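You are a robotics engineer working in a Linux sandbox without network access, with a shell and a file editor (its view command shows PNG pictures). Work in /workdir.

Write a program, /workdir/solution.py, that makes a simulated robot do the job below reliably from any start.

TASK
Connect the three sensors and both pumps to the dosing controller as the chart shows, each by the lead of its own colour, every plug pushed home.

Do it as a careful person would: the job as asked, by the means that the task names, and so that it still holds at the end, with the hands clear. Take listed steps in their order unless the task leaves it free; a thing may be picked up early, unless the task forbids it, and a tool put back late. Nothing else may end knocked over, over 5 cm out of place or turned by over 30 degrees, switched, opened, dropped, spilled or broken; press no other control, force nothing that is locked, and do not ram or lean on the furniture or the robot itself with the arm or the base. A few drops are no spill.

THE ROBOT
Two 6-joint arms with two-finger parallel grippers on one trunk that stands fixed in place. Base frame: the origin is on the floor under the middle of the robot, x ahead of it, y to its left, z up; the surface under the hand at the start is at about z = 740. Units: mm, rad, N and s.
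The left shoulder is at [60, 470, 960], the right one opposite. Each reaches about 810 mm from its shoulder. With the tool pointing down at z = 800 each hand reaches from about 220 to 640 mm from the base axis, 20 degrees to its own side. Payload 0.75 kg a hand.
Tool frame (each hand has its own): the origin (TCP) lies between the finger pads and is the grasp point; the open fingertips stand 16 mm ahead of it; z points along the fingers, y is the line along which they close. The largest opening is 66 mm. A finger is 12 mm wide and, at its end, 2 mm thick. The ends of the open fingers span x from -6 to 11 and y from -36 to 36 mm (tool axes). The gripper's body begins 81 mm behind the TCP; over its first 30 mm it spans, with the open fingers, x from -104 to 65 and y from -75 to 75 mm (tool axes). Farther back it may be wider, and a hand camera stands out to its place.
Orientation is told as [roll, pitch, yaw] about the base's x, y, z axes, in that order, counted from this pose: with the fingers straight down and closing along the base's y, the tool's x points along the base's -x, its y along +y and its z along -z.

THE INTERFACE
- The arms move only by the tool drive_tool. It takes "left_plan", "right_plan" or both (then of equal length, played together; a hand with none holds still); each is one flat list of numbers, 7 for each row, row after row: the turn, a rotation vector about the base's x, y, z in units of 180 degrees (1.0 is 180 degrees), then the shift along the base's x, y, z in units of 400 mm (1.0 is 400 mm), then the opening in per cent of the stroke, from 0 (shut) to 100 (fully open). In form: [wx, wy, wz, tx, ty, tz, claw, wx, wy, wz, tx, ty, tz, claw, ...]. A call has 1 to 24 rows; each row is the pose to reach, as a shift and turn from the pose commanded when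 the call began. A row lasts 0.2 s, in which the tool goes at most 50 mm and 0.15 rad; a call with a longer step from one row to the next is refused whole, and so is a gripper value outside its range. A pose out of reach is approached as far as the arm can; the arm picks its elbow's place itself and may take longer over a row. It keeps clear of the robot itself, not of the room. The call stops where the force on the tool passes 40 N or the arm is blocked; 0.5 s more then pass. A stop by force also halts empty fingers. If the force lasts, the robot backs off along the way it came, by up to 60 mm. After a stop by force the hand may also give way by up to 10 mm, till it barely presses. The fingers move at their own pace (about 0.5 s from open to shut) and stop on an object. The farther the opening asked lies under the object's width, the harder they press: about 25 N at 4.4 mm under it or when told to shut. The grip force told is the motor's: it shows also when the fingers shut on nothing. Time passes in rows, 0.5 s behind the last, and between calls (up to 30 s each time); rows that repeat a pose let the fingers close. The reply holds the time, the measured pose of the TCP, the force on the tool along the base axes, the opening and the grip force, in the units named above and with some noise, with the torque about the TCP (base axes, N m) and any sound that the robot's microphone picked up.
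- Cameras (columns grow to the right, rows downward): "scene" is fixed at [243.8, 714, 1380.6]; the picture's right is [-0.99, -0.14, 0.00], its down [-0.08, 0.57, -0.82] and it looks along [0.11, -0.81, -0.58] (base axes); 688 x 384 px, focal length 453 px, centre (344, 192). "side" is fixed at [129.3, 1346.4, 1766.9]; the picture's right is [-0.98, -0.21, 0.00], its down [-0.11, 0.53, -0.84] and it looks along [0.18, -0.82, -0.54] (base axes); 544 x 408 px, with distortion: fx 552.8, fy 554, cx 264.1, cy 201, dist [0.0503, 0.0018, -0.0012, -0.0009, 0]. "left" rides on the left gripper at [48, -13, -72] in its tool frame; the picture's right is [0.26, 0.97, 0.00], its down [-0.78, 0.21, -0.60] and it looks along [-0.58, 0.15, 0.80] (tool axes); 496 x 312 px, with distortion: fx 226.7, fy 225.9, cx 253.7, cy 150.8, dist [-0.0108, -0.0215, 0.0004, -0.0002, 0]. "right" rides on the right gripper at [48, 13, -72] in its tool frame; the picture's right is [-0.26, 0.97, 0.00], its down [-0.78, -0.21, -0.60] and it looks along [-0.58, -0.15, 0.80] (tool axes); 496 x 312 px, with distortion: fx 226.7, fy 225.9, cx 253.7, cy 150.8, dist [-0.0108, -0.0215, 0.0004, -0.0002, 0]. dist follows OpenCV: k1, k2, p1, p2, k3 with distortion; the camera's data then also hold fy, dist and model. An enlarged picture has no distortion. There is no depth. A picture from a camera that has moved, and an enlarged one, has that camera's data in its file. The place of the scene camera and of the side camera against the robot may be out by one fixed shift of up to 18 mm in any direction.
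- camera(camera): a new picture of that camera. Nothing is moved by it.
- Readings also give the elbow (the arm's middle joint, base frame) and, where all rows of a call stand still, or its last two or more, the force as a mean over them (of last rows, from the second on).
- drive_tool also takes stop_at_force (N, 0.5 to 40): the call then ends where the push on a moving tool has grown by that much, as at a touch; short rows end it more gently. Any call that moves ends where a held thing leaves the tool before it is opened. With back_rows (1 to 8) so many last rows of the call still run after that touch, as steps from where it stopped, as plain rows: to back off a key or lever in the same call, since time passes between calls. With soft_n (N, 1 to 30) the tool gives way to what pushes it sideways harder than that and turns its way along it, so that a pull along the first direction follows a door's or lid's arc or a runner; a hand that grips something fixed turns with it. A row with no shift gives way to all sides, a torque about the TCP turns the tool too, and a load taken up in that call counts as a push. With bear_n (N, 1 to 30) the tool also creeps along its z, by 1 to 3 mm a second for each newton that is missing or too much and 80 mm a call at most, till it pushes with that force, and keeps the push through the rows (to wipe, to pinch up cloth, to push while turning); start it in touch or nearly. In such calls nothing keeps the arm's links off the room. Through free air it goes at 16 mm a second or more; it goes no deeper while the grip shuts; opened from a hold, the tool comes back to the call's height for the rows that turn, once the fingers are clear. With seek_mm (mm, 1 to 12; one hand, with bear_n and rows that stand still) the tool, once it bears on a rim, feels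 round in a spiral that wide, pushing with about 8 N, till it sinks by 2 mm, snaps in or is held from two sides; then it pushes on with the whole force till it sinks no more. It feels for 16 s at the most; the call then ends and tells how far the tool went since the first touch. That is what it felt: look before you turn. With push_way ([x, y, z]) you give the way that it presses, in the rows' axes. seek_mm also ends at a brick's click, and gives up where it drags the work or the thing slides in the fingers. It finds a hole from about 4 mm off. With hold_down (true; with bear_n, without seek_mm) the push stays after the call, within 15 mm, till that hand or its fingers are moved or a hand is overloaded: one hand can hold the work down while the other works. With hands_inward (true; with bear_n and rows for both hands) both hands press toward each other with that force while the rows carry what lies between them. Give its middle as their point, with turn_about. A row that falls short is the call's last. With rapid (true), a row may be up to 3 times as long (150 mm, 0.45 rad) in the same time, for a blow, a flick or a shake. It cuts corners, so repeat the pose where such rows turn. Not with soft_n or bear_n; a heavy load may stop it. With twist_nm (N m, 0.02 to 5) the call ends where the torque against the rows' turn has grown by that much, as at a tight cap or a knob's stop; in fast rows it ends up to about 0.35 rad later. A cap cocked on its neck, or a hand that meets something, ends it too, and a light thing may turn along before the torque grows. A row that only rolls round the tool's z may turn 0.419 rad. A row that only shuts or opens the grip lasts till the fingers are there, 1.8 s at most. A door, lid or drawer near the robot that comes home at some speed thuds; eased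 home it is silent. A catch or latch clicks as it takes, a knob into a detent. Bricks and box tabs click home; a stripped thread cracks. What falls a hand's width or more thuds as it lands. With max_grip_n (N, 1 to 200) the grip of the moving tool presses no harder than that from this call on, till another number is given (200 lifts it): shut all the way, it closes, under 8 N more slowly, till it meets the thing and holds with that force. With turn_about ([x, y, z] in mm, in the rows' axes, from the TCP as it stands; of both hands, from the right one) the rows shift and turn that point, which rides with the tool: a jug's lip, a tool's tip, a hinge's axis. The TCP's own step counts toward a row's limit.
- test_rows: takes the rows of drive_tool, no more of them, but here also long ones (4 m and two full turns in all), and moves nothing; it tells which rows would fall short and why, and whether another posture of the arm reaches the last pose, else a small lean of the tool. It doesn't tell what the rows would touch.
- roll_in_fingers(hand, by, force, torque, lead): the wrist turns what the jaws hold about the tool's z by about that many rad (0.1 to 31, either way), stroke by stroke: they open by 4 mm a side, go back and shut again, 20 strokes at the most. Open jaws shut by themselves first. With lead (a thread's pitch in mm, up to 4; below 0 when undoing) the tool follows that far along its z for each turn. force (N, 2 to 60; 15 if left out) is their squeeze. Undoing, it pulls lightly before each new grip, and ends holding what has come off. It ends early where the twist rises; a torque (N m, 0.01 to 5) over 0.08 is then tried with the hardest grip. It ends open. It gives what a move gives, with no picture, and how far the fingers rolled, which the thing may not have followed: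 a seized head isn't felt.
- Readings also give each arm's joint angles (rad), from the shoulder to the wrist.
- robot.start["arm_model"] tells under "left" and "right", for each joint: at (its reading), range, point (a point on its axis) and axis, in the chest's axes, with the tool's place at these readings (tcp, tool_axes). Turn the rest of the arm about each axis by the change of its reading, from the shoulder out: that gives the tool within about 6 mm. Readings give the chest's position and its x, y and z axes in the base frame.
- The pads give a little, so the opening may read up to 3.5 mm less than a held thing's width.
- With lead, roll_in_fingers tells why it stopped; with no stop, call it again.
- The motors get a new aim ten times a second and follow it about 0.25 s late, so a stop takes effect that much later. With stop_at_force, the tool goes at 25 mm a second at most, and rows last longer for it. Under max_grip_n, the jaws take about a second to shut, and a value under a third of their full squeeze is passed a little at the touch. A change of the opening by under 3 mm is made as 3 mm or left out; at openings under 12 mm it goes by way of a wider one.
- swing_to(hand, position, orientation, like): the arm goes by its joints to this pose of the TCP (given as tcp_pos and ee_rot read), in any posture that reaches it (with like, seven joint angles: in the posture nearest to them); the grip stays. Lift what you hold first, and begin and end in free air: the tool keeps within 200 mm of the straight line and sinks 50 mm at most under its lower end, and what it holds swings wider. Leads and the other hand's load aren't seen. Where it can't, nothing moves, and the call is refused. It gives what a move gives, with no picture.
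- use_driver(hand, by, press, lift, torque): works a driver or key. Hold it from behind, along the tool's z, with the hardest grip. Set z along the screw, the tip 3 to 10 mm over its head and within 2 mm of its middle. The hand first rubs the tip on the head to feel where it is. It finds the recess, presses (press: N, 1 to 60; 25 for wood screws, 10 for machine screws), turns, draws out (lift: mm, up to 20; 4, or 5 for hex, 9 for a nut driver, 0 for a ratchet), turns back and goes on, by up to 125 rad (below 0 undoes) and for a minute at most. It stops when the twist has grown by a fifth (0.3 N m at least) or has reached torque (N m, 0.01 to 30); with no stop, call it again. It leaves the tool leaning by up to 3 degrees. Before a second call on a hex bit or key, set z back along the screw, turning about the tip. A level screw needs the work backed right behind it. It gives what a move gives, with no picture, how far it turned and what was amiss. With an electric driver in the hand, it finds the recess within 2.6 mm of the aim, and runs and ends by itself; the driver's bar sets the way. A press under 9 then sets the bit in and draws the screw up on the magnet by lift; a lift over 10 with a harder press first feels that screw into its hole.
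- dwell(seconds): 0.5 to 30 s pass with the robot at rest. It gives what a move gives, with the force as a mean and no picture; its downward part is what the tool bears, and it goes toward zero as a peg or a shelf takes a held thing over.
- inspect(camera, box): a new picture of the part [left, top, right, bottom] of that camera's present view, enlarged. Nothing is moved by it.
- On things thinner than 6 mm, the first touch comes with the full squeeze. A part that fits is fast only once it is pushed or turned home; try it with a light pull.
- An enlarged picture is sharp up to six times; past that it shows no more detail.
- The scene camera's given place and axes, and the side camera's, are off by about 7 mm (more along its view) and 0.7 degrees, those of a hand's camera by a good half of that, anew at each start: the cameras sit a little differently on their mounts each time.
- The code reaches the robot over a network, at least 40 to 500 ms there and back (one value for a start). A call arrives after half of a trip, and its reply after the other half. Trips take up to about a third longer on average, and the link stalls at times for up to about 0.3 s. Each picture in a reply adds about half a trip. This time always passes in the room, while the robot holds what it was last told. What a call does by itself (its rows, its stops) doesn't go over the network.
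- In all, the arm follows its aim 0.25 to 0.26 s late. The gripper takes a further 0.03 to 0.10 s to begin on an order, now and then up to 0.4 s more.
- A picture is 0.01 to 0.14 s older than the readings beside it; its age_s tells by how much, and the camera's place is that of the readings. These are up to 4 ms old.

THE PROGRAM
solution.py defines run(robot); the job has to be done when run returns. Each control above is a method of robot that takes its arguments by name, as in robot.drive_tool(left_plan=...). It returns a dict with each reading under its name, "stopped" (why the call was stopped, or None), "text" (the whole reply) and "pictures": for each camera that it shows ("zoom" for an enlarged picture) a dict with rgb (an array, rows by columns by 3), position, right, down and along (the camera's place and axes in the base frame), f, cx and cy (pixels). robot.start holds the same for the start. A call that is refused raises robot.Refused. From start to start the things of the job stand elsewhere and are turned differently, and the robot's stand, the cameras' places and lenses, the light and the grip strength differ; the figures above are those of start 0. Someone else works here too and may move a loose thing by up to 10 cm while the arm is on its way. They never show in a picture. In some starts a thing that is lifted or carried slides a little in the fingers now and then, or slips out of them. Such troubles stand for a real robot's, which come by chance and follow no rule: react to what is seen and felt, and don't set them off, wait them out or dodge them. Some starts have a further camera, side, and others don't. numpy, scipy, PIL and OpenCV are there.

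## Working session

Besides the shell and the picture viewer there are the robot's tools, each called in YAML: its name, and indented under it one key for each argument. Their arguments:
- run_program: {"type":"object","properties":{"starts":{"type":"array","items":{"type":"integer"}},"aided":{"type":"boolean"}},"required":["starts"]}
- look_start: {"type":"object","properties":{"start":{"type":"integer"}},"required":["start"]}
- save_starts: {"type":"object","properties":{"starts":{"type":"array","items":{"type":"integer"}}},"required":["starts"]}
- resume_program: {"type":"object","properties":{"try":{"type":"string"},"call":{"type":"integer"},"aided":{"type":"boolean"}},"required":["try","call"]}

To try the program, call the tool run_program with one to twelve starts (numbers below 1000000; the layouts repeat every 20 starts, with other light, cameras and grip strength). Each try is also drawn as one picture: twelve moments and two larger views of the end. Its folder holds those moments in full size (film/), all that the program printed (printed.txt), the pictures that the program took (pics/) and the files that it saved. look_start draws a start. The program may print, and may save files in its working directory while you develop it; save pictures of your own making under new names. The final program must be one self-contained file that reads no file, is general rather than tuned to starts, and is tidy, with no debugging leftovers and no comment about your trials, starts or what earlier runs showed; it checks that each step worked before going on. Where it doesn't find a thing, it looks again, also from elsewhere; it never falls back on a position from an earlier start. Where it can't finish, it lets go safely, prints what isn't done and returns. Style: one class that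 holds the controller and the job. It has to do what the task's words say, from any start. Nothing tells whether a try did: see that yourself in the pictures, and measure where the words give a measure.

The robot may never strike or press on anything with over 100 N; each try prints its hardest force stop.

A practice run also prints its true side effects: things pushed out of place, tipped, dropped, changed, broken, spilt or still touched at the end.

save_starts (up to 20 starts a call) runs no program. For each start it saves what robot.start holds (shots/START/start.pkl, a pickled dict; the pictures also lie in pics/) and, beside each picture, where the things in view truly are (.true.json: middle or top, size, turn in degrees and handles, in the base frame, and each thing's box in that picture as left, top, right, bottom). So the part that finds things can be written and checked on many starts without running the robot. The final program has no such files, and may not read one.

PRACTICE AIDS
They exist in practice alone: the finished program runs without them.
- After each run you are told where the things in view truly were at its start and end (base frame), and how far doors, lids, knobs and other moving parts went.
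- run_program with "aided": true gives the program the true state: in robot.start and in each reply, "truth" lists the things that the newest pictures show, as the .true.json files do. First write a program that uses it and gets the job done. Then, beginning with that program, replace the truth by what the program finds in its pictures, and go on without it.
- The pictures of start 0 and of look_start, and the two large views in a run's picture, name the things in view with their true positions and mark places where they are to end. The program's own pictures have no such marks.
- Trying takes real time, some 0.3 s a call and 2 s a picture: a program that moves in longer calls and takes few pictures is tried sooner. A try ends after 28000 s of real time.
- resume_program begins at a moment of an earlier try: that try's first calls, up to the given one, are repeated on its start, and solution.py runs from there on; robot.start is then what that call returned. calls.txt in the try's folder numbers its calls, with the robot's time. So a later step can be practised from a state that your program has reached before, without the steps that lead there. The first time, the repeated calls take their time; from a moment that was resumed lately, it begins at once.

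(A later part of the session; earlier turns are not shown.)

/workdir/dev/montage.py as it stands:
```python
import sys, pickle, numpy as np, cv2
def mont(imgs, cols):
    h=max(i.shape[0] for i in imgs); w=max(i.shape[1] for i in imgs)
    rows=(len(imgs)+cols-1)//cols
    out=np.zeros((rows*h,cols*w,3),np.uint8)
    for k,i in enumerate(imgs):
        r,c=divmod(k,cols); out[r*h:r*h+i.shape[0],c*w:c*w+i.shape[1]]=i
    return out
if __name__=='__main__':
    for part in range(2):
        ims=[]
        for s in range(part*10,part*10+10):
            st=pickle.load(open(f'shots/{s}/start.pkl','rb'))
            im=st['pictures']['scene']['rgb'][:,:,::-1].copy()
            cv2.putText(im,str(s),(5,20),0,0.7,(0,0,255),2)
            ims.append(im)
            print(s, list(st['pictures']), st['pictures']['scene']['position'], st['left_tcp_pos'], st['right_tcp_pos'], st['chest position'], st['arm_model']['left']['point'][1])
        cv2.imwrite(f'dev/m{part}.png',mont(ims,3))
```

```bash
cd /workdir; cat src/b_core.py
```

```text
class Wiring:
    """The controller of both arms, and the job."""

    # Unknowns of one arm: joint offsets, joint sag, the camera's shift and turn on its mount.
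    ARM_SPREAD = np.r_[np.array([1.2, 1, 1, 2, 2, 2, 0.01, 0.5, 0.5, 0.7, 0.7, 0.01]) * DEG,
                       [5.0] * 3, [0.4 * DEG] * 3]
    ROW_SPREAD = np.array([100, 100, 1.5, 8 * DEG])
    VIEW_SPREAD = np.r_[[0.8] * 3, [0.2 * DEG] * 3]
    # The joints: half the band in which friction holds them, and their stiffness (N mm / rad).
    FRICTION = np.array([5, 14, 9, 7, 6, 9]) * 1e-3
    STIFFNESS = np.array([270, 450, 410, 80, 140, 36]) * 1e3

    def __init__(self, robot):
        self.robot = robot
        self.reply = robot.start
        self.arms = {name: self.new_arm(name, index) for index, name in enumerate(SIDE)}
        self.unknowns = np.zeros(40)
        self.covariance = np.diag(np.r_[self.ARM_SPREAD, self.ARM_SPREAD, self.ROW_SPREAD] ** 2)
        self.row_found = False
        self.plugged = {}
        self.loose = []
        self.failures = []
        self.table_views = []

    def new_arm(self, name, index):
        start = self.robot.start
        model, chest = start["arm_model"][name], np.array(start["chest position"])
        axes = np.array(model["axis"], float)[JOINTS]
        home = pose(chest + model["tcp"])
        left, _, right = np.linalg.svd(np.array(model["tool_axes"]).T)
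        home[:3, :3] = left @ right
        arm = Record(name=name, side=SIDE[name], slots=slice(18 * index, 18 * index + 18), home=home,
                     at=np.array(model["at"])[JOINTS], limits=np.array(model["range"])[JOINTS],
                     points=np.array(model["point"])[JOINTS] + chest,
                     axes=axes / np.linalg.norm(axes, axis=1, keepdims=True),
                     white=white_of(start["pictures"][name]["rgb"]),
                     opening=STROKE, working=True, held=None)
        arm.mount = inverse(self.read_pose(arm)) @ self.camera_pose(start["pictures"][name])
        arm.joints = backward(arm, self.read_pose(arm))
        arm.command = arm.joints.copy()
        arm.lag = np.c_[np.zeros(6), self.FRICTION]
        arm.lag_covariance = np.array([np.diag([0.02, 0.5 * f]) ** 2 for f in self.FRICTION])
        return arm

    # ------------------------------------------------------------ where things truly are

    def read_pose(self, arm):
        return pose(self.reply[arm.name + "_tcp_pos"], *self.reply[arm.name + "_ee_rot"]) @ FINGERS_DOWN

    @staticmethod
    def camera_pose(picture):
        camera = pose(picture["position"])
        left, _, right = np.linalg.svd(np.c_[picture["right"], picture["down"], picture["along"]])
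        camera[:3, :3] = left @ right
        return camera

    def load(self, arm, joints):
        """The lever of the hand's weight about each joint, in half metres."""
        weight = pose((0, 0, -130))
        return -jacobian(lambda q: forward(arm, q) @ weight, joints)[2] / 500

    def joint_errors(self, arm, load, unknowns):
        own = unknowns[arm.slots]
        return own[:6] + own[6:12] * load

    def true_tool(self, arm, joints=None):
        joints = arm.joints if joints is None else joints
        return forward(arm, joints + self.joint_errors(arm, self.load(arm, joints), self.unknowns))

    def joints_for(self, arm, tool):
        """What the joints read when the tool is truly at this pose."""
        joints = backward(arm, tool)
        if joints is None:
            raise RuntimeError("a pose is out of reach")
        return joints - self.joint_errors(arm, self.load(arm, joints), self.unknowns)

    def true_mount(self, arm, unknowns):
        return nudged(arm.mount, unknowns[arm.slots][12:])

    def row(self, unknowns=None):
        x, y, z, yaw = (self.unknowns if unknowns is None else unknowns)[36:40]
        return pose((x, y, TABLE + SOCKET_HEIGHT + z), yaw=yaw)

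    def socket(self, key):
        return self.row() @ pose(Y * SOCKETS[key])

    def look(self, arm, box=None):
        """A picture from a hand's camera, of the whole view or of a box in it."""
        height, width = self.robot.start["pictures"][arm.name]["rgb"].shape[:2]
        box = [0, 0, width, height] if box is None else box
        picture = self.robot.inspect(camera=arm.name, box=[float(edge) for edge in box])["pictures"]["zoom"]
        joints = backward(arm, self.camera_pose(picture) @ inverse(arm.mount))
        view = Record(arm=arm, image=(picture["rgb"] / arm.white).astype(np.float32), f=picture["f"],
                      centre=np.array([picture["cx"], picture["cy"]]),
                      joints=arm.joints if joints is None else joints)
        self.place_view(view, self.true_tool(arm, view.joints))
        return view

    def place_view(self, view, tool):
        view.tool = tool
        view.camera = tool @ self.true_mount(view.arm, self.unknowns)

    def look_at(self, arm, point, zoom):
        """An enlarged picture round a point that is given in the tool frame."""
        start = self.robot.start["pictures"][arm.name]
        size = np.array(start["rgb"].shape[1::-1], float)
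        lens = Record(camera=self.true_mount(arm, self.unknowns), f=start["f"],
                      centre=np.array([start["cx"], start["cy"]]))
        corner = np.clip(project(lens, point) - size / zoom / 2, 0, size - size / zoom)
        return self.look(arm, np.r_[corner, corner + size / zoom])

    def calibrate_mount(self, arm, views):
        """Finds where the camera sits on the hand from where it sees the open fingertips."""
        corners = fingertip_rays(views)
        if corners is None:
            return False
        width = self.reply[arm.name + "_grip_width"]
        slopes, errors = [], []
        for side, ray in zip((-1, 1), corners):
            across = np.linalg.svd(ray[None])[2][1:]
            slopes.append(across)
            errors.append(across @ ([TIP_CORNER[0], side * width / 2, TIP_CORNER[1]] - arm.mount[:3, 3]))
        slopes, errors = np.vstack(slopes), np.concatenate(errors)
        shift = np.linalg.lstsq(slopes, errors, rcond=None)[0]
        if np.abs(slopes @ shift - errors).max() > 1.0 or np.linalg.norm(shift) > 20:
            return False
        slots = np.arange(12, 15) + arm.slots.start
        self.unknowns[slots] = shift
        self.covariance[slots, slots] = 0.7 ** 2
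        return True

    def match_rings(self, view):
        """Whole rings in the view, as (socket, pixel); the first time, this also places the row."""
        rings = [ring for ring in whole_rings(view) if abs(ring[2][2] - TABLE - SOCKET_HEIGHT) < 40]

        def matches(row, gate):
            pairs = {}
            for (colour, pixel, place), key in itertools.product(rings, SOCKETS):
                gap = np.linalg.norm(carried(row, Y * SOCKETS[key]) - place)
                if key[0] == colour and gap < pairs.get(key, (gate,))[0]:
                    pairs[key] = (gap, pixel)
            return pairs

        if self.row_found:
            return {key: pixel for key, (_, pixel) in matches(self.row(), 45).items()}
        best = (0, None, {})
        for (colour, _, place), key, yaw in itertools.product(rings, SOCKETS, np.arange(-30, 31, 3) * DEG):
            if key[0] == colour:
                row = pose(place, yaw=yaw) @ pose(-Y * SOCKETS[key])
                pairs = matches(row, 22)
                score = sum(1 - gap / 44 for gap, _ in pairs.values())
                if score > best[0]:
                    best = (score, row, pairs)
        _, row, pairs = best
        if len(pairs) < 4:
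            return {}
        self.unknowns[[36, 37, 39]] = row[0, 3], row[1, 3], heading(row)
        self.row_found = True
        return {key: pixel for key, (_, pixel) in pairs.items()}

    def sight_rings(self, view, rough=False, learn=True):
        """Fits the view to the socket rings in it, and tells how many points of each it saw.

        With learn, the arm's calibration and the place of the row are updated as well.
        """
        centres = self.match_rings(view) if rough else {}
        if not self.row_found or (rough and not centres):
            return {}
        arm, load = view.arm, self.load(view.arm, view.joints)

        def camera_in_row(state):
            tool = forward(arm, view.joints + self.joint_errors(arm, load, state))
            return nudged(inverse(self.row(state)) @ tool @ self.true_mount(arm, state), state[40:])

        prior = np.r_[self.unknowns, np.zeros(6)]
        information = np.diag(np.r_[np.zeros(40), self.VIEW_SPREAD ** -2])
        information[:40, :40] = np.linalg.inv(self.covariance)
        state, seen, total = prior.copy(), {}, information
        chain = jacobian(camera_in_row, state)
        local = Record(**vars(view))
        for reach in [0, 0] * rough + [4.0, 2.0, 1.2]:
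            local.camera = camera_in_row(state)
            if reach:
                sockets = {key: pose(Y * y) for key, y in SOCKETS.items()
                           if in_picture(local, project(local, Y * y), -60) and scale_at(local, Y * y) > 0.7}
                arcs = {key: ring_arcs(local, key[0], socket, reach) for key, socket in sockets.items()}
            else:
                arcs = {key: (np.tile(Y * SOCKETS[key], (2, 1)), np.eye(2), np.tile(pixel, (2, 1)))
                        for key, pixel in centres.items()}
            seen = {key: len(arc[0]) for key, arc in arcs.items() if len(arc[0])}
            if not seen:
                return {}
            points, normals, pixels = (np.vstack(part) for part in zip(*arcs.values()))
            errors = ((pixels - project(local, points)) * normals).sum(1)
            slopes = -edge_slopes(local, points, normals, local.camera[:3, 3]) @ chain
            scale = scale_at(local, points.mean(0))
            tolerance = max(0.6, reach * scale / 4) if reach else 30.0
            step, total = robust_step(slopes, errors, information, state - prior, tolerance, 0.6 + 0.15 * scale)
            state += step
        if np.median(np.abs(errors - slopes @ step)) > 0.4 + 0.15 * scale:
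            return {}
        if learn:
            self.unknowns, self.covariance = state[:40], np.linalg.inv(total)[:40, :40]
        self.place_view(view, self.row() @ camera_in_row(state) @ inverse(self.true_mount(arm, self.unknowns)))
        return seen

    # ------------------------------------------------------------ moving

    def drive(self, arm, path, **options):
        """Sends commanded poses as rows of one call, and keeps track of where the command ends."""
        start = forward(arm, arm.command)
        rows = []
        for tool in path:
            change = change_between(start, tool)
            rows += [*change[3:] / np.pi, *change[:3] / 400, 100 * arm.opening / STROKE]
        self.reply = self.robot.drive_tool(**{arm.name + "_plan": [float(x) for x in rows]}, **options)
        joints = backward(arm, self.read_pose(arm))
        arm.joints = np.array(self.reply[arm.name + "_joint angles"])[JOINTS] if joints is None else joints
        command = backward(arm, path[-1])
        if self.reply["stopped"] or command is None:
            command = arm.joints + arm.lag[:, 0]
            arm.lag_covariance[:, 0, 0] += 0.02 ** 2
        arm.command = command
        return not self.reply["stopped"]

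    @staticmethod
    def path_between(arm, first, last, stride):
        """Poses on a straight line between two postures; the tool turns as the joints would turn it."""
        start, end = forward(arm, first), forward(arm, last)
        count = max(1, int(np.ceil(np.linalg.norm(end[:3, 3] - start[:3, 3]) / stride)))
        while True:
            shares = np.arange(1, count + 1)[:, None] / count
            path = [forward(arm, joints) for joints in first + (last - first) * shares]
            for tool, position in zip(path, start[:3, 3] + (end[:3, 3] - start[:3, 3]) * shares):
                wrist = position - tool[:3, 2] * WRIST - arm.points[1]
                tool[:3, 3] = position - wrist * max(0, 1 - FULL_STRETCH / np.linalg.norm(wrist))
            steps = np.array([change_between(a, b) for a, b in zip([start] + path, path)])
            if np.linalg.norm(steps[:, 3:], axis=1).max() < 0.13 and np.linalg.norm(steps[:, :3], axis=1).max() < 48:
                return path
            count += 1 + count // 8

    def learn_lag(self, arm, before, asked):
        """Updates, for each joint, the middle and the width of the band in which friction holds it."""
        moved, lag = arm.joints - before, arm.command - arm.joints
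        distance = np.linalg.norm(moved)
        for joint in range(6):
            arm.lag_covariance[joint] += np.diag([(0.001 + 0.015 * distance) ** 2, (0.0003 + 0.002 * distance) ** 2])
            slope = np.array([1.0, np.sign(asked[joint])])
            surprise = lag[joint] - slope @ arm.lag[joint]
            if slope[1] and (moved[joint] * slope[1] > 0.003 or surprise * slope[1] > 0):
                spread = arm.lag_covariance[joint] @ slope
                gain = spread / (slope @ spread + 0.001 ** 2)
                arm.lag[joint] += gain * surprise
                arm.lag_covariance[joint] -= np.outer(gain, spread)
        arm.lag[:, 1] = np.clip(arm.lag[:, 1], 0.2 * self.FRICTION, 3 * self.FRICTION)

    def command_for(self, arm, joints, start):
        """The command that brings the joints to these angles against their friction."""
        asked = joints - start
        asked[np.abs(asked) < 0.0007] = 0
        middle, width = arm.lag.T
        resting = np.clip(arm.command, joints + middle - 0.6 * width, joints + middle + 0.6 * width)
        return np.where(asked == 0, resting, joints + middle + np.sign(asked) * width), asked

    def move(self, arm, tool, stride=35.0, via=()):
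        """Takes the tool to a true pose in one go, through free air."""
        before = arm.joints
        postures = [before] + [self.joints_for(arm, waypoint) for waypoint in via]
        command, asked = self.command_for(arm, self.joints_for(arm, tool), postures[-1])
        commands = [arm.command] + [joints + arm.lag[:, 0] for joints in postures[1:]] + [command]
        path = [row for first, last in zip(commands, commands[1:])
                for row in self.path_between(arm, first, last, stride)]
        path.append(path[-1])
        for first in range(0, len(path), 21):
            if not self.drive(arm, path[first:first + 21]):
                raise RuntimeError("the arm was stopped: " + str(self.reply["stopped"]))
        if not via:
            self.learn_lag(arm, before, asked)

    def miss(self, arm, tool):
        return tool[:3, 3] - self.true_tool(arm)[:3, 3]

    def servo(self, arm, tool, tolerance, stride=35.0, tries=4):
        """Moves to a true pose, and again until the tool is within the tolerance of it."""
        for _ in range(tries):
            self.move(arm, tool, stride)
            if np.linalg.norm(self.miss(arm, tool)) < tolerance:
                break

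    def set_opening(self, arm, opening):
        arm.opening = opening
        self.drive(arm, [forward(arm, arm.command)] * 3)
        return self.reply[arm.name + "_grip_width"]
```

```bash
cd /workdir; cat src/c_job.py | head -420
```

```text
    def travel(self, arm, tool, stride=35.0):
        """Goes to a pose, with the other arm out of the way."""
        for other in self.arms.values():
            if other is not arm:
                self.park(other)
        arm.working = True
        self.go_round(arm, tool, stride)

    def go_round(self, arm, tool, stride):
        """Goes to a pose, by way of higher poses if the straight way is too near to things."""
        start, points = self.true_tool(arm), self.outline(arm, arm.opening)
        enough = min(15, self.clearance(start, points) - 2, self.clearance(tool, points) - 2)
        routes = []
        for lift in (0, 30, 60, 100, 140):
            via = [self.stepped_back(arm, end, min(start[2, 3], tool[2, 3]) + lift) for end in (start, tool)] if lift else []
            postures = [arm.joints] + [backward(arm, waypoint) for waypoint in via + [tool]]
            if any(joints is None for joints in postures):
                continue
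            gap = min(self.clearance(row, points) for first, last in zip(postures, postures[1:])
                      for row in self.path_between(arm, first, last, 20))
            routes.append((gap, -lift, via))
            if gap >= enough:
                break
        if not routes or max(routes)[0] < enough - 8:
            raise RuntimeError("there is no clear way to a pose")
        self.move(arm, tool, stride, max(routes)[2])

    def stepped_back(self, arm, tool, height):
        """The pose raised to at least this height, drawn back from the devices and kept in reach."""
        lift = max(0, height - tool[2, 3])
        tool = pose(lift * (Z - 0.3 * self.row()[:3, 0])) @ tool
        wrist = carried(tool, -Z * WRIST) - arm.points[1]
        return pose(-wrist * max(0, 1 - (FULL_STRETCH - 12) / np.linalg.norm(wrist))) @ tool

    def park(self, arm):
        if arm.working:
            self.go_round(arm, hand((250, 380 * arm.side, 1000), yaw=-25 * arm.side), 35.0)
            arm.working = False

    # ------------------------------------------------------------ judging poses

    def outline(self, arm, opening):
        """The hand's points, with those of the plug that it holds."""
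        if arm.held is None:
            return hand_points(opening)
        plug = carried(arm.held, np.outer((-24, 0, 14, 28), X))
        return np.vstack([hand_points(2 * HALF_WIDTH), np.c_[plug, (4, 8, 8, 3)]])

    def clearance(self, tool, points):
        """How far the hand keeps from the devices, the chart, the plugged plugs and the table."""
        if not self.row_found:
            return np.inf
        x, y, z = carried(inverse(self.row()) @ tool, points[:, :3]).T
        gaps = [np.max([-x, z - DEVICE_TOP, np.abs(y) - ROW_HALF_LENGTH], axis=0),
                np.maximum(CHART_BEHIND - x, z - CHART_TOP),
                z + SOCKET_HEIGHT + 12 * (points[:, 2] > -20)]
        gaps += [np.linalg.norm([np.minimum(x + 45, 0), y - SOCKETS[key], z], axis=0) - 9 for key in self.plugged]
        return np.min(gaps - points[:, 3])

    def strain(self, arm, tool, points=None):
        """How awkward a pose is for the arm and how tight for the hand; infinite if it is not to be had."""
        stretch = np.linalg.norm(carried(tool, -Z * WRIST) - arm.points[1])
        joints = backward(arm, tool) if stretch < FULL_STRETCH - 12 else None
        if joints is None or joints[4] < 0.2 or np.any((joints - 0.12 < arm.limits[:, 0]) | (joints + 0.12 > arm.limits[:, 1])):
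            return np.inf
        gap = np.inf if points is None else self.clearance(tool, points)
        if gap < 1:
            return np.inf
        return np.sum(np.maximum(0, [(stretch - 520) / 35, (0.5 - joints[4]) / 0.2, (10 - gap) / 6]) ** 2)

    def aimed(self, arm, point, distance, lean, tilt, yaw):
        """The pose from which the camera sees a point clear of the fingers."""
        tool = hand(lean=lean, tilt=tilt, yaw=yaw)
        sight = arm.mount[:3, 3] + distance * np.array([-0.33, 0.08 * arm.side, 0.94])
        return pose(point - carried(tool, sight)) @ tool

    def seated(self, socket, colour, roll, depth):
        """The pose of a plug whose tip is this deep in a socket."""
        return socket @ pose(X * (depth - HALF_LENGTH - PIN[colour]), roll=roll * DEG)

    def best_roll(self, arm, key, held):
        """The easiest roll about the socket's axis for putting a held plug in: (cost, roll)."""
        socket, points, choices = self.socket(key), hand_points(30), []
        for roll in range(-40, 41, 10):
            home, before = (self.seated(socket, key[0], roll, depth) @ inverse(held) for depth in (PIN[key[0]], -30))
            choices.append((self.strain(arm, home, points) + self.strain(arm, raised(before, 20)) / 4 + (roll / 25) ** 2, roll))
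        return min(choices)

    # ------------------------------------------------------------ finding the devices

    def calibrate(self, arm):
        """Finds the camera's place on the hand, the row of sockets, and the errors of the arm."""
        views = []
        for x, y, z in ((300, 200, 920), (280, 100, 940), (260, 300, 900), (320, 160, 980), (240, 180, 900)):
            self.travel(arm, hand((x, y * arm.side, z)))
            views.append(self.look_at(arm, (8, 0, 15), 2.0))
            if len(views) > 1 and self.calibrate_mount(arm, views):
                break
        for x, y, yaw in ((540, 60, -10), (480, -40, -30), (580, 200, 0), (460, 140, -20), (620, 20, -20)):
            if self.row_found:
                break
            self.travel(arm, self.aimed(arm, (x, y * arm.side, TABLE + SOCKET_HEIGHT), 320, 0, 30, yaw * arm.side))
            self.sight_rings(self.look_at(arm, (20, 0, 15), 1.2), rough=True)
        if not self.row_found:
            raise RuntimeError("the sockets were not found")
        sightings = 0
        for y, distance, lean, tilt, yaw in ((70, 230, 0, 32, -25), (240, 200, 15, 30, 15), (120, 190, -20, 22, -5),
                                             (40, 200, 10, 35, -45), (250, 250, 0, 25, -15), (180, 260, 0, 35, 0)):
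            tool = self.aimed(arm, carried(self.row(), Y * y * arm.side), distance, lean * arm.side, tilt,
                              yaw * arm.side + heading(self.row()) / DEG)
            if sightings < 4 and self.strain(arm, tool, hand_points(STROKE)) < np.inf:
                self.travel(arm, tool)
                sightings += bool(self.sight_rings(self.look_at(arm, (20, 0, 15), 1.2), rough=True))

    # ------------------------------------------------------------ finding the plugs

    def open_sockets(self, colour):
        return [key for key in SOCKETS if key[0] == colour and key not in self.plugged]

    @staticmethod
    def in_clear_view(view, points):
        """Whether points lie well within the picture, and clear of the fingers."""
        x, _, z = ((points - view.camera[:3, 3]) @ view.tool[:3, :3]).T
        return in_picture(view, project(view, points), 12) & (-x < 0.5 * z)

    def note_plugs(self, view):
        """Brings the list of loose plugs up to date with a view of the table."""
        cords, eye = cords_in(view), view.camera[:3, 3]
        for colour in HUE:
            seated = [carried(self.socket(key), -X * 16) for key in self.plugged if key[0] == colour]

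            def wanted(place):
                x, y, _ = carried(inverse(self.row()), place)
                sight = (place - eye) / np.linalg.norm(place - eye)
                return ((x < -4 or abs(y) > ROW_HALF_LENGTH) and np.linalg.norm(place - eye) < 480
                        and all(np.linalg.norm(np.cross(sight, plug - eye)) > 18 for plug in seated))

            count = len(self.open_sockets(colour))
            found = lying_plugs(view, colour, wanted) if count else []
            for plug in found:
                plug.fresh = bool(self.in_clear_view(view, plug.pose[:3, 3]))
                plug.crowding, plug.shift, plug.opening = room_beside(view, cords, plug.pose)
            kept = [plug for plug in self.loose if plug.colour == colour
                    and not self.in_clear_view(view, plug.pose[:3, 3])]
            for plug in found:
                twins = [old for old in kept if np.linalg.norm(old.pose[:3, 3] - plug.pose[:3, 3]) < 15]
                if plug.fresh or not any(old.fresh for old in twins):
                    kept = [old for old in kept if not any(old is twin for twin in twins)] + [plug]
            kept.sort(key=lambda plug: -plug.quality - 0.15 * plug.fresh)
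            self.loose = [plug for plug in self.loose if plug.colour != colour] + kept[:count]
        view.cords = cords
        self.table_views = [view] + self.table_views[:7]

    def overlook(self, place, yaw, distance, arms):
        """Looks down on a place on the table from the easiest pose that is turned about this way."""
        choices = []
        for arm, turn, tilt in itertools.product(arms, range(-180, 180, 20), (-10, 5, 20)):
            tool = self.aimed(arm, place, distance, 0, tilt, yaw / DEG + turn)
            cost = self.strain(arm, tool, hand_points(STROKE)) + (turn / 90) ** 2 + (tilt + 10) / 30 + (not arm.working)
            choices.append((cost, arm, tool))
        cost, arm, tool = min(choices, key=lambda choice: choice[0])
        if cost < np.inf:
            self.travel(arm, tool)
            self.note_plugs(self.look(arm))

    def search(self, colours, thorough):
        """Looks over the table until the plugs of these colours, or at least one of them, are known."""
        missing = sum(len(self.open_sockets(colour)) for colour in colours)
        side = 1 if sum(SOCKETS[colour, "device"] for colour in colours) > 0 else -1
        x, y, _ = self.row()[:3, 3]
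        places = [(x - 170, y + along * side, -90 * side) for along in (50, 170, -60, 290)]
        if thorough:
            places += [(x - back, y + along * side, 0) for back in (80, 200, 320) for along in (100, 330, -130)]
            places += [(x - 170, y + along * side, -90 * side) for along in (420, -200, -340)]
        for x, y, yaw in places:
            if sum(plug.colour in colours for plug in self.loose) >= (1 if thorough else missing):
                return
            self.overlook(np.array([x, y, TABLE]), yaw * DEG, 290, self.arms.values())

    # ------------------------------------------------------------ choosing what to do next

    def socket_for(self, plug):
        """A free socket for a plug; of two plugs, each gets the one that leaves the lead uncrossed."""
        keys = sorted(self.open_sockets(plug.colour), key=SOCKETS.get)
        others = [other for other in self.loose if other.colour == plug.colour and other is not plug]
        if len(keys) == 1 or not others:
            return max(keys, key=lambda key: key[1] == "device")
        left = plug.pose[:3, 1] + others[0].pose[:3, 1]
        return keys[int(left @ (plug.pose[:3, 3] - others[0].pose[:3, 3]) > 0)]

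    def plan_for(self, plug):
        """The best hand and grip for a plug; a grip that can't put it in may still serve to move it."""
        key, flat = self.socket_for(plug), pose(plug.pose[:3, 3], yaw=heading(plug.pose))
        points = hand_points(plug.opening)
        best = Record(cost=np.inf)
        for arm, tilt in itertools.product(self.arms.values(), (22, 12, 32, 2, -12)):
            grips = [(self.strain(arm, flat @ grip_on_plug(lean, tilt, plug.shift), points) + (lean / 12) ** 2, lean)
                     for lean in (0, 8, -8, 16, -16, 24, -24, 32, -32)]
            cost, lean = min(grips)
            cost += min(((tilt - 22) / 12) ** 2, 3) + 0.5 * (not arm.working)
            if cost < best.cost:
                cost += min(10, self.best_roll(arm, key, inverse(grip_on_plug(0, tilt, plug.shift)))[0])
            if cost < best.cost:
                best = Record(cost=cost, plug=plug, key=key, arm=arm, lean=lean, tilt=tilt)
        return best

    def choose(self):
        """The next plug: one that lies clear, near the devices, and hasn't given trouble."""
        def cost(plan):
            if plan.cost == np.inf:
                return np.inf
            plug = plan.plug
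            distance = -carried(inverse(self.row()), plug.pose[:3, 3])[0]
            return (0.25 * plan.cost + 4 * plug.crowding + 4 * (1 - plug.quality) + distance / 50
                    + 3 * self.failures.count(plug.colour) + 2 * (not plan.arm.working) - 0.5 * plug.fresh)

        for _ in range(12):
            if not self.loose:
                self.search([colour for colour in HUE if self.open_sockets(colour)], thorough=True)
            plan = min(map(self.plan_for, self.loose), key=cost, default=Record(cost=np.inf))
            if plan.cost == np.inf:
                self.loose = []
                raise RuntimeError("no plug was found that can be gripped")
            if plan.plug.fresh:
                return plan
            self.overlook(plan.plug.pose[:3, 3], heading(plan.plug.pose), 220, [plan.arm])
        raise RuntimeError("the plugs could not be seen clearly")

    # ------------------------------------------------------------ picking a plug up

    def close_look(self, arm, plug):
        """The plug as it is seen from just above it."""
        view = self.look_at(arm, carried(inverse(self.true_tool(arm)), plug.pose[:3, 3]), 1.8)
        found = lying_plugs(view, plug.colour, lambda place: np.linalg.norm(place - plug.pose[:3, 3]) < 25)
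        found = [seen for seen in found if seen.pose[:3, 0] @ plug.pose[:3, 0] > 0.9]
        if not found:
            plug.fresh = False
            raise RuntimeError("the plug is no longer where it was")
        seen = min(found, key=lambda seen: np.linalg.norm(seen.pose[:3, 3] - plug.pose[:3, 3]))
        plug.pose = seen.pose
        plug.crowding, plug.shift, plug.opening = room_beside(view, cords_in(view), seen.pose)

    def pick(self, plan):
        arm, plug = plan.arm, plan.plug

        def above(height):
            flat = pose(plug.pose[:3, 3], yaw=heading(plug.pose))
            flat[2, 3] = max(flat[2, 3] - 0.5, TABLE + 5.5)
            return flat @ pose(rotation(X * plan.lean * DEG) @ Z * height) @ grip_on_plug(plan.lean, plan.tilt, plug.shift)

        arm.opening = 34
        self.travel(arm, above(48))
        self.close_look(arm, plug)
        arm.opening = plug.opening
        self.move(arm, above(30))
        self.servo(arm, above(16), 2.5, tries=3)
        self.unsettle()
        self.move(arm, above(7), 6)
        self.servo(arm, above(0), 2.0, 6, tries=2)
        if np.linalg.norm(self.miss(arm, above(0))) > 7:
            raise RuntimeError("something is in the way of the fingers")
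        width = self.set_opening(arm, 0)
        if not 11 < width < 14.8:
            raise RuntimeError(f"the fingers hold {width} mm, not a plug")
        arm.held = inverse(grip_on_plug(0, plan.tilt, plug.shift))
        self.loose = [other for other in self.loose if other is not plug]
        self.move(arm, self.stepped_back(arm, above(25), above(25)[2, 3] + 45), 12, via=[above(25)])
        self.measure_held(arm, plug.colour, self.look_at(arm, arm.held[:3, 3], 3.0))

    def unsettle(self):
        """Marks all loose plugs as possibly moved."""
        for plug in self.loose:
            plug.fresh = False

    def measure_held(self, arm, colour, view):
        """Finds how the plug sits between the fingers, where it may have slid and turned."""
        if self.reply[arm.name + "_grip_width"] < 11:
            raise RuntimeError("the plug has slipped out")
        guess, spread = view.tool @ arm.held, (4, 1.5, 4, 0.03, 0.15, 0.03)
        plug, quality = fit_plug(view, colour, guess, spread)
        for x, z, pitch in grid((0, -6, 6), (0, -4), (0, -0.25, 0.25, -0.5, 0.5))[1:]:
            if quality > 0.75:
                break
            plug, quality = max((plug, quality), fit_plug(view, colour, guess @ pose((x, 0, z), pitch=pitch), spread),
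                                key=lambda fit: fit[1])
        if quality < 0.5:
            raise RuntimeError("the plug can't be made out between the fingers")
        arm.held = inverse(view.tool) @ plug

    # ------------------------------------------------------------ putting a plug in

    def sight_socket(self, arm, key):
        """Looks at the held plug and its socket together; gives the socket's pose as the arm knows it."""
        view = self.look_at(arm, carried(arm.held, X * 4), 2.7)
        seen = self.sight_rings(view, learn=False)
        self.measure_held(arm, key[0], view)
        return self.true_tool(arm, view.joints) @ inverse(view.tool) @ self.socket(key), key in seen

    def tip_in(self, arm, socket, colour):
        return carried(inverse(socket) @ self.true_tool(arm) @ arm.held, X * (HALF_LENGTH + PIN[colour]))

    def holding(self, arm, socket, colour, roll, tip):
        """The tool's pose that puts the tip of the held plug at this place in a socket's frame."""
        return self.seated(socket @ pose(tip), colour, roll, 0) @ inverse(arm.held)

    def press(self, arm, tool, colour, force):
        """Goes toward a pose and presses along the pin; each joint is led ahead by what it will yield."""
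        command, _ = self.command_for(arm, self.joints_for(arm, tool), arm.joints)
        tip = arm.held @ pose(X * (HALF_LENGTH + PIN[colour]))
        levers = jacobian(lambda joints: forward(arm, joints) @ tip, arm.joints)[:3]
        command += levers.T @ (tool @ tip)[:3, 0] * force / self.STIFFNESS
        path = self.path_between(arm, arm.command, command, 2.0)[-12:]
        going = self.drive(arm, path + path[-1:])
        return going, "snap" in self.reply["text"] or "click" in self.reply["text"]

    def push_home(self, arm, socket, colour, roll, aim):
        """Feels the pin into its hole and pushes it on; tells whether it clicked."""
        force, stalls, step, aim = 0.0, 0, 3.0, np.array(aim, float)
        target, tip = aim.copy(), self.tip_in(arm, socket, colour)
        for _ in range(20):
            tool = self.holding(arm, socket, colour, roll, np.r_[tip[0] + step, target])
            going, clicked = self.press(arm, tool, colour, force)
            before, tip = tip, self.tip_in(arm, socket, colour)
            inside, stalled = tip[0] > 4, tip[0] - before[0] < 0.9 and tip[0] > -1.5
            if clicked or not going or (stalled and force > 28):
                return clicked
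            if inside:
                target, step, force = tip[1:], 2.5, force + 6 * stalled
            elif stalled:
                stalls += 1
                target, step, force = target + 0.8 * (aim - tip[1:]), 1.2, min(force + 4, 10)
                if stalls > 4 or np.linalg.norm(tip[1:] - aim) > 4:
                    return False
        return False

    def insert(self, arm, key, roll):
        """Brings the held plug to a socket and pushes it home."""
        colour, socket = key[0], self.socket(key)
        self.travel(arm, self.holding(arm, socket, colour, roll, (-42, 0, 30)), 20)
        self.sight_rings(self.look_at(arm, (0, 0, 15), 1.4))
        socket = self.socket(key)
        self.move(arm, self.holding(arm, socket, colour, roll, (-28, 0, 5)), 15)
        for aim in ((0, 0.2), (0, 0.2), (0, 1.2), (0, -1.0), (1.0, 0.2), (-1.0, 0.2)):
            for depth in (-20, -13, -7):
                self.move(arm, self.holding(arm, socket, colour, roll, (depth, *aim)))
            held = arm.held
            socket, seen = self.sight_socket(arm, key)
            if np.linalg.norm(change_between(held, arm.held) * [1, 1, 1, 30, 30, 30]) > 3:
                if self.best_roll(arm, key, arm.held)[0] == np.inf:
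                    raise RuntimeError("the plug has turned too far in the fingers")
                continue
            clicked = self.push_home(arm, socket, colour, roll, aim)
            self.ease_off(arm)
            if clicked:
                return
            tip = self.tip_in(arm, socket, colour)
            self.move(arm, self.holding(arm, socket, colour, roll, (-8, *tip[1:])), 4)
        raise RuntimeError("the plug does not go in")

    def ease_off(self, arm):
        """Takes the push off the arm, where it stands."""
        path = self.path_between(arm, arm.command, arm.joints + arm.lag[:, 0], 4.0)
        self.drive(arm, path[-20:])

    def is_home(self, view, key, roll):
        """Whether the view shows a plug fully in its socket; None if it shows no plug there."""
        home = self.seated(self.socket(key), key[0], roll, PIN[key[0]])
        plug, quality = max((fit_plug(view, key[0], home @ pose(-X * back), (3, 0.7, 0.7, 0.1, 0.02, 0.02))
                             for back in (0, 5, 10)), key=lambda fit: fit[1])
        gap = -(inverse(home) @ plug)[0, 3]
        return None if quality < 0.4 else bool(gap < 2.0)

    def release(self, arm):
        """Opens the fingers and draws them straight back."""
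        self.set_opening(arm, 30)
        arm.held = None
        tool = self.true_tool(arm)
        clear = tool @ pose(-Z * 30)
        self.move(arm, self.stepped_back(arm, clear, clear[2, 3] + 25), 15, via=[clear])

    def connect(self, plan):
        arm, key = plan.arm, plan.key
        self.pick(plan)
        cost, roll = self.best_roll(arm, key, arm.held)
        if cost > 10:
            self.lay_down(arm, key)
            return
        self.insert(arm, key, roll)
        self.plugged[key] = Record(arm=arm, roll=roll)
        self.release(arm)
        view = self.look_at(arm, carried(inverse(self.true_tool(arm)), self.socket(key)[:3, 3]), 1.8)
        self.sight_rings(view)
        self.is_home(view, key, roll)

    # ------------------------------------------------------------ putting a plug aside

    def clutter(self, place):
        """The share of the table round a plug's pose that leads covered when it was last seen."""
        points = carried(place, grid(range(-24, 29, 4), range(-24, 25, 4), (-4,)))
        shares = np.full(len(points), 0.1)
        for view in self.table_views[::-1]:
            seen = self.in_clear_view(view, points)
            shares[seen] = sampled(view.cords, project(view, points)[None])[0][seen]
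        return shares.mean()

    def lay_down(self, arm, key):
        """Lays the held plug on a free place from which it can be taken to its socket."""
        grip = grip_on_plug(0, 22, 0)
        taker = min(self.arms.values(), key=lambda other: self.best_roll(other, key, inverse(grip))[0])
        points, choices = hand_points(30), []
        for back, along, yaw in grid((100, 130, 160, 200, 240), range(-150, 151, 30), range(-90, 91, 30)):
            place = self.socket(key) @ pose((-back, along, 7 - SOCKET_HEIGHT), yaw=yaw * DEG)
            cost = self.strain(arm, place @ inverse(arm.held), points) + self.strain(taker, place @ grip, points)
            if cost < np.inf:
                choices.append((cost + 30 * self.clutter(place) + (back + abs(along) + abs(yaw)) / 150, place))
        if not choices:
            raise RuntimeError("there is no place to lay the plug down")
        place = min(choices, key=lambda choice: choice[0])[1]
        tool = place @ inverse(arm.held)
```

```bash
cd /workdir; cat src/c_job.py | tail -n +421; cat dev/debug.py; cat dev/build.sh; cat dev/lib.py
```

```text
        self.travel(arm, raised(tool, 55), 20)
        self.move(arm, raised(tool, 12), 15)
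        self.move(arm, raised(tool, 1), 6)
        self.release(arm)
        self.expect_plug(key[0], place)

    def expect_plug(self, colour, place):
        self.loose.append(Record(colour=colour, pose=place, quality=0.8, fresh=False, crowding=0, shift=0, opening=28))

    def let_go(self, arm, key):
        """After a step that failed: puts down whatever the hand holds, and lifts the hand clear."""
        if arm.held is not None and self.reply[arm.name + "_grip_width"] > 11:
            try:
                self.move(arm, self.stepped_back(arm, pose(-20 * self.row()[:3, 0]) @ self.true_tool(arm), 810), 10)
                self.lay_down(arm, key)
                return
            except RuntimeError:
                pass
        tool = self.true_tool(arm)
        if arm.held is not None:
            place = tool @ arm.held
            self.expect_plug(key[0], pose((*place[:2, 3], TABLE + 7), yaw=heading(place)))
        self.release(arm)

    # ------------------------------------------------------------ the job

    def prepare(self):
        for arm, colours in (("left", ("blue", "yellow", "green")), ("right", ("purple", "red"))):
            self.calibrate(self.arms[arm])
            self.search(colours, thorough=False)

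    def work(self):
        while len(self.plugged) < len(SOCKETS) and len(self.failures) < 8:
            plan = None
            try:
                plan = self.choose()
                self.connect(plan)
            except RuntimeError as trouble:
                print("trying again:", trouble)
                self.failures.append(plan and plan.key[0])
                if plan:
                    self.let_go(plan.arm, plan.key)

    def run(self):
        self.prepare()
        self.work()
        for arm in self.arms.values():
            self.park(arm)
        for colour, end in SOCKETS:
            if (colour, end) not in self.plugged:
                print(f"not done: the {colour} lead is not in the {DEVICE[colour] if end == 'device' else end}")


def run(robot):
    Wiring(robot).run()


# ================================================================ development hooks
import pickle, time, copy, traceback, os
np.set_printoptions(suppress=True, precision=1, linewidth=200)
LOG = []; DRIVES = []; STATES = {}; _T0 = time.time(); _OUT = open("dbg.txt", "w")
def dbg(*a):
    print(*a, file=_OUT, flush=True)
def _wrap(name, after=None, before=None):
    if not hasattr(Wiring, name): return
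    old = getattr(Wiring, name)
    def new(self, *a, **k):
        if before: before(self, *a, **k)
        try: r = old(self, *a, **k)
        except RuntimeError as e:
            if not hasattr(e, "told"): e.told = 1; dbg(f"XX c{self.robot._n} t{self.reply['t']} {name}: {e}")
            raise
        if after: after(self, r, *a, **k)
        return r
    setattr(Wiring, name, new)
def _look(self, view, arm, box=None):
    view.n = len(LOG); view.t = self.reply.get("t"); view.call = self.robot._n; view.truth = self.reply.get("truth")
    view.unknowns = self.unknowns.copy(); view.held = arm.held; view.kind = traceback.extract_stack()[-3].name
    if view.kind == "look_at": view.kind = traceback.extract_stack()[-4].name
    LOG.append(view)
_wrap("look", _look)
def _key(k): return k[0][:2] + k[1][0]
def _rings(self, seen, view, **k):
    d = change_between(self.true_tool(view.arm, view.joints), view.tool); view.seen = seen; view.unknowns = self.unknowns.copy()
    dbg(f"  rings v{view.n}", {_key(k): v for k, v in seen.items()}, "local", d[:3], d[3:] / DEG, "row", self.unknowns[36:39], round(self.unknowns[39] / DEG, 2))
_wrap("sight_rings", _rings)
def _move(self, r, arm, tool, *a, **k):
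    d = change_between(tool, self.true_tool(arm))
    dbg(f"    move {arm.name} c{self.robot._n} t{self.reply['t']} to", tool[:3, 3], "err", d[:3], d[3:] / DEG, "F", self.reply[arm.name + "_ft_force"], "via" * bool(k.get("via") or len(a) > 1 and a[1]))
_wrap("move", _move)
def _drive(self, r, arm, path, **k):
    DRIVES.append(dict(call=self.robot._n, arm=arm.name, joints=arm.joints.copy(), command=arm.command.copy(), lag=arm.lag.copy(), options=k, reply={a: b for a, b in self.reply.items() if a != 'pictures'}))
    extra = [l for l in self.reply["text"].split("\n") if not l.startswith(("t:", "left", "right", "chest", "stops so far"))]
    if extra: dbg(f"  !! c{self.robot._n} t{self.reply['t']}", extra)
_wrap("drive", _drive)
def _plug(p): return f"{p.colour[:2]}({p.pose[0,3]:.0f},{p.pose[1,3]:.0f},{p.pose[2,3]:.0f} h{heading(p.pose)/DEG:.0f} q{p.quality:.2f} c{p.crowding:.1f}{'*' * p.fresh})"
_wrap("note_plugs", lambda s, r, v: dbg(f"  table v{v.n}", *map(_plug, s.loose)))
_wrap("calibrate_mount", lambda s, r, arm, v: dbg("mount", arm.name, r, s.unknowns[arm.slots][12:15]))
_wrap("calibrate", lambda s, r, arm: dbg("calibrated", arm.name, s.unknowns[arm.slots][:12] / DEG, s.unknowns[arm.slots][12:15]))
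_wrap("choose", lambda s, p: dbg(f"PLAN c{s.robot._n} t{s.reply['t']}", _key(p.key), p.arm.name, _plug(p.plug), f"lean {p.lean} tilt {p.tilt} cost {p.cost:.1f}"), lambda s: snap(s))
_wrap("close_look", lambda s, r, arm, p: (setattr(LOG[-1], "plug", p.pose), dbg(f"  close v{LOG[-1].n}", _plug(p), p.shift, p.opening)))
_wrap("set_opening", lambda s, w, arm, o: dbg(f"  jaws {o} -> {w}", s.reply[arm.name + "_grasp_force"]))
_FIT = []; _fit_plug = fit_plug
def fit_plug(*a, **k):
    r = _fit_plug(*a, **k); _FIT.append(r); return r
def _held(s, r, arm, colour, v):
    d = inverse(v.held) @ arm.held; v.plug = v.tool @ arm.held; v.colour = colour
    dbg(f"  held v{v.n} q{max(f[1] for f in _FIT):.2f} n{len(_FIT)} change", d[:3, 3], rotation_vector(d[:3, :3]) / DEG)
_wrap("measure_held", _held, lambda *a: _FIT.clear())
_AT = {}
_wrap("push_home", lambda s, r, *a: dbg("  PUSH", r), lambda s, arm, socket, colour, roll, aim: (_AT.update(socket=socket), dbg("  push from", s.tip_in(arm, socket, colour), "aim", aim)))
_wrap("press", lambda s, r, arm, tool, colour, force: dbg(f"   press c{s.robot._n} f{force:.0f} want", carried(inverse(_AT["socket"]) @ tool @ arm.held, X * (14 + PIN[colour])), "tip", s.tip_in(arm, _AT["socket"], colour), "F", s.reply[arm.name + "_ft_force"]))
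_wrap("insert", None, lambda s, arm, key, roll: (snap(s), dbg(f" INSERT c{s.robot._n}", _key(key), "roll", roll)))
def _home(s, r, v, key, roll):
    p, q = max(_FIT, key=lambda f: f[1]); v.plug = p; d = inverse(s.seated(s.socket(key), key[0], roll, PIN[key[0]])) @ p
    dbg(f" HOME v{v.n}", _key(key), r, f"q{q:.2f}", d[:3, 3], rotation_vector(d[:3, :3]) / DEG)
_wrap("is_home", _home, lambda *a: _FIT.clear())
for _n in ("pick", "connect", "go_round", "let_go", "prepare"): _wrap(_n)
_wrap("lay_down", None, lambda s, arm, key: dbg(f" LAY c{s.robot._n}", _key(key)))
def snap(j):
    d = {k: v for k, v in vars(j).items() if k not in ("robot", "prepare")}
    d["reply"] = {k: v for k, v in j.reply.items() if k != "pictures"}
    d["table_views"] = [Record(**{**vars(v), "image": np.zeros(v.image.shape[:2] + (0,)), "cords": v.cords.astype(np.uint8)}) for v in j.table_views]
    import zlib; STATES[j.robot._n] = zlib.compress(pickle.dumps(d))
def restore(robot, run, call):
    import glob, zlib
    states, start = pickle.load(open(glob.glob(f"/workdir/runs/{run}*/states.pkl")[0], "rb"))
    class Proxy:
        def __getattr__(self, k): return getattr(robot, k)
    p = Proxy(); p.start = start
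    j = Wiring(p); vars(j).update(pickle.loads(zlib.decompress(states[call]))); return j
def save(job):
    out = []
    for v in LOG:
        d = dict(vars(v)); d["rgb"] = np.clip(v.image * v.arm.white + 0.5, 0, 255).astype(np.uint8); d["white"] = v.arm.white; d["arm"] = v.arm.name; del d["image"]; d.pop("cords", 0); out.append(d)
    pickle.dump(dict(views=out, start={k: v for k, v in job.robot.start.items()}, unknowns=job.unknowns, drives=DRIVES), open("log.pkl", "wb"))
    pickle.dump((STATES, job.robot.start), open("states.pkl", "wb"))
    dbg("END plugged", len(job.plugged), "failures", job.failures, "t", job.reply["t"], "wall", round(time.time() - _T0), "cpu", round(time.process_time()))
RESUME = None
def run(robot):
    job = restore(robot, *RESUME) if RESUME else Wiring(robot)
    if RESUME: job.prepare = lambda: None
    try: job.run()
    except Exception: dbg(traceback.format_exc()); raise
    finally: vars(job).pop("prepare", 0); save(job)
#!/bin/bash
cd /workdir; cat src/a_head.py > solution.py; printf '\n\n' >> solution.py; cat src/b_core.py src/c_job.py >> solution.py
if [ "$1" != final ]; then cat dev/debug.py >> solution.py; fi
if [ -n "$2" ]; then echo "RESUME = ('$1', $2)" >> solution.py; fi
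python3 -m py_compile solution.py
import pickle, sys, glob, numpy as np, cv2
sys.path.insert(0,'/workdir/dev')
from montage import mont
exec(open('/workdir/src/a_head.py').read()+open('/workdir/src/b_core.py').read()+open('/workdir/src/c_job.py').read())
np.set_printoptions(suppress=True, precision=2, linewidth=200)
def load(run):
    d=pickle.load(open(glob.glob(f'/workdir/runs/{run}*/log.pkl')[0],'rb'))
    class R: start=d['start']
    j=Wiring(R); j.unknowns=d['unknowns']; vs=[]
    for v in d['views']:
        v=Record(**v); v.image=(v.rgb/v.white).astype(np.float32); v.arm=j.arms[v.arm]; vs.append(v)
    return j,vs
def canvas(v,k=2,gain=1.0):
    im=np.clip(v.image*200*gain,0,255).astype(np.uint8)[...,::-1]
    return cv2.resize(im,None,fx=k,fy=k,interpolation=cv2.INTER_CUBIC)
def dots(im,v,pts,col=(0,0,255),k=2,r=1):
    for p in np.atleast_2d(project(v,pts)):
        cv2.circle(im,(int(round((p[0]+.5)*k-.5)),int(round((p[1]+.5)*k-.5))),r,col,-1)
```

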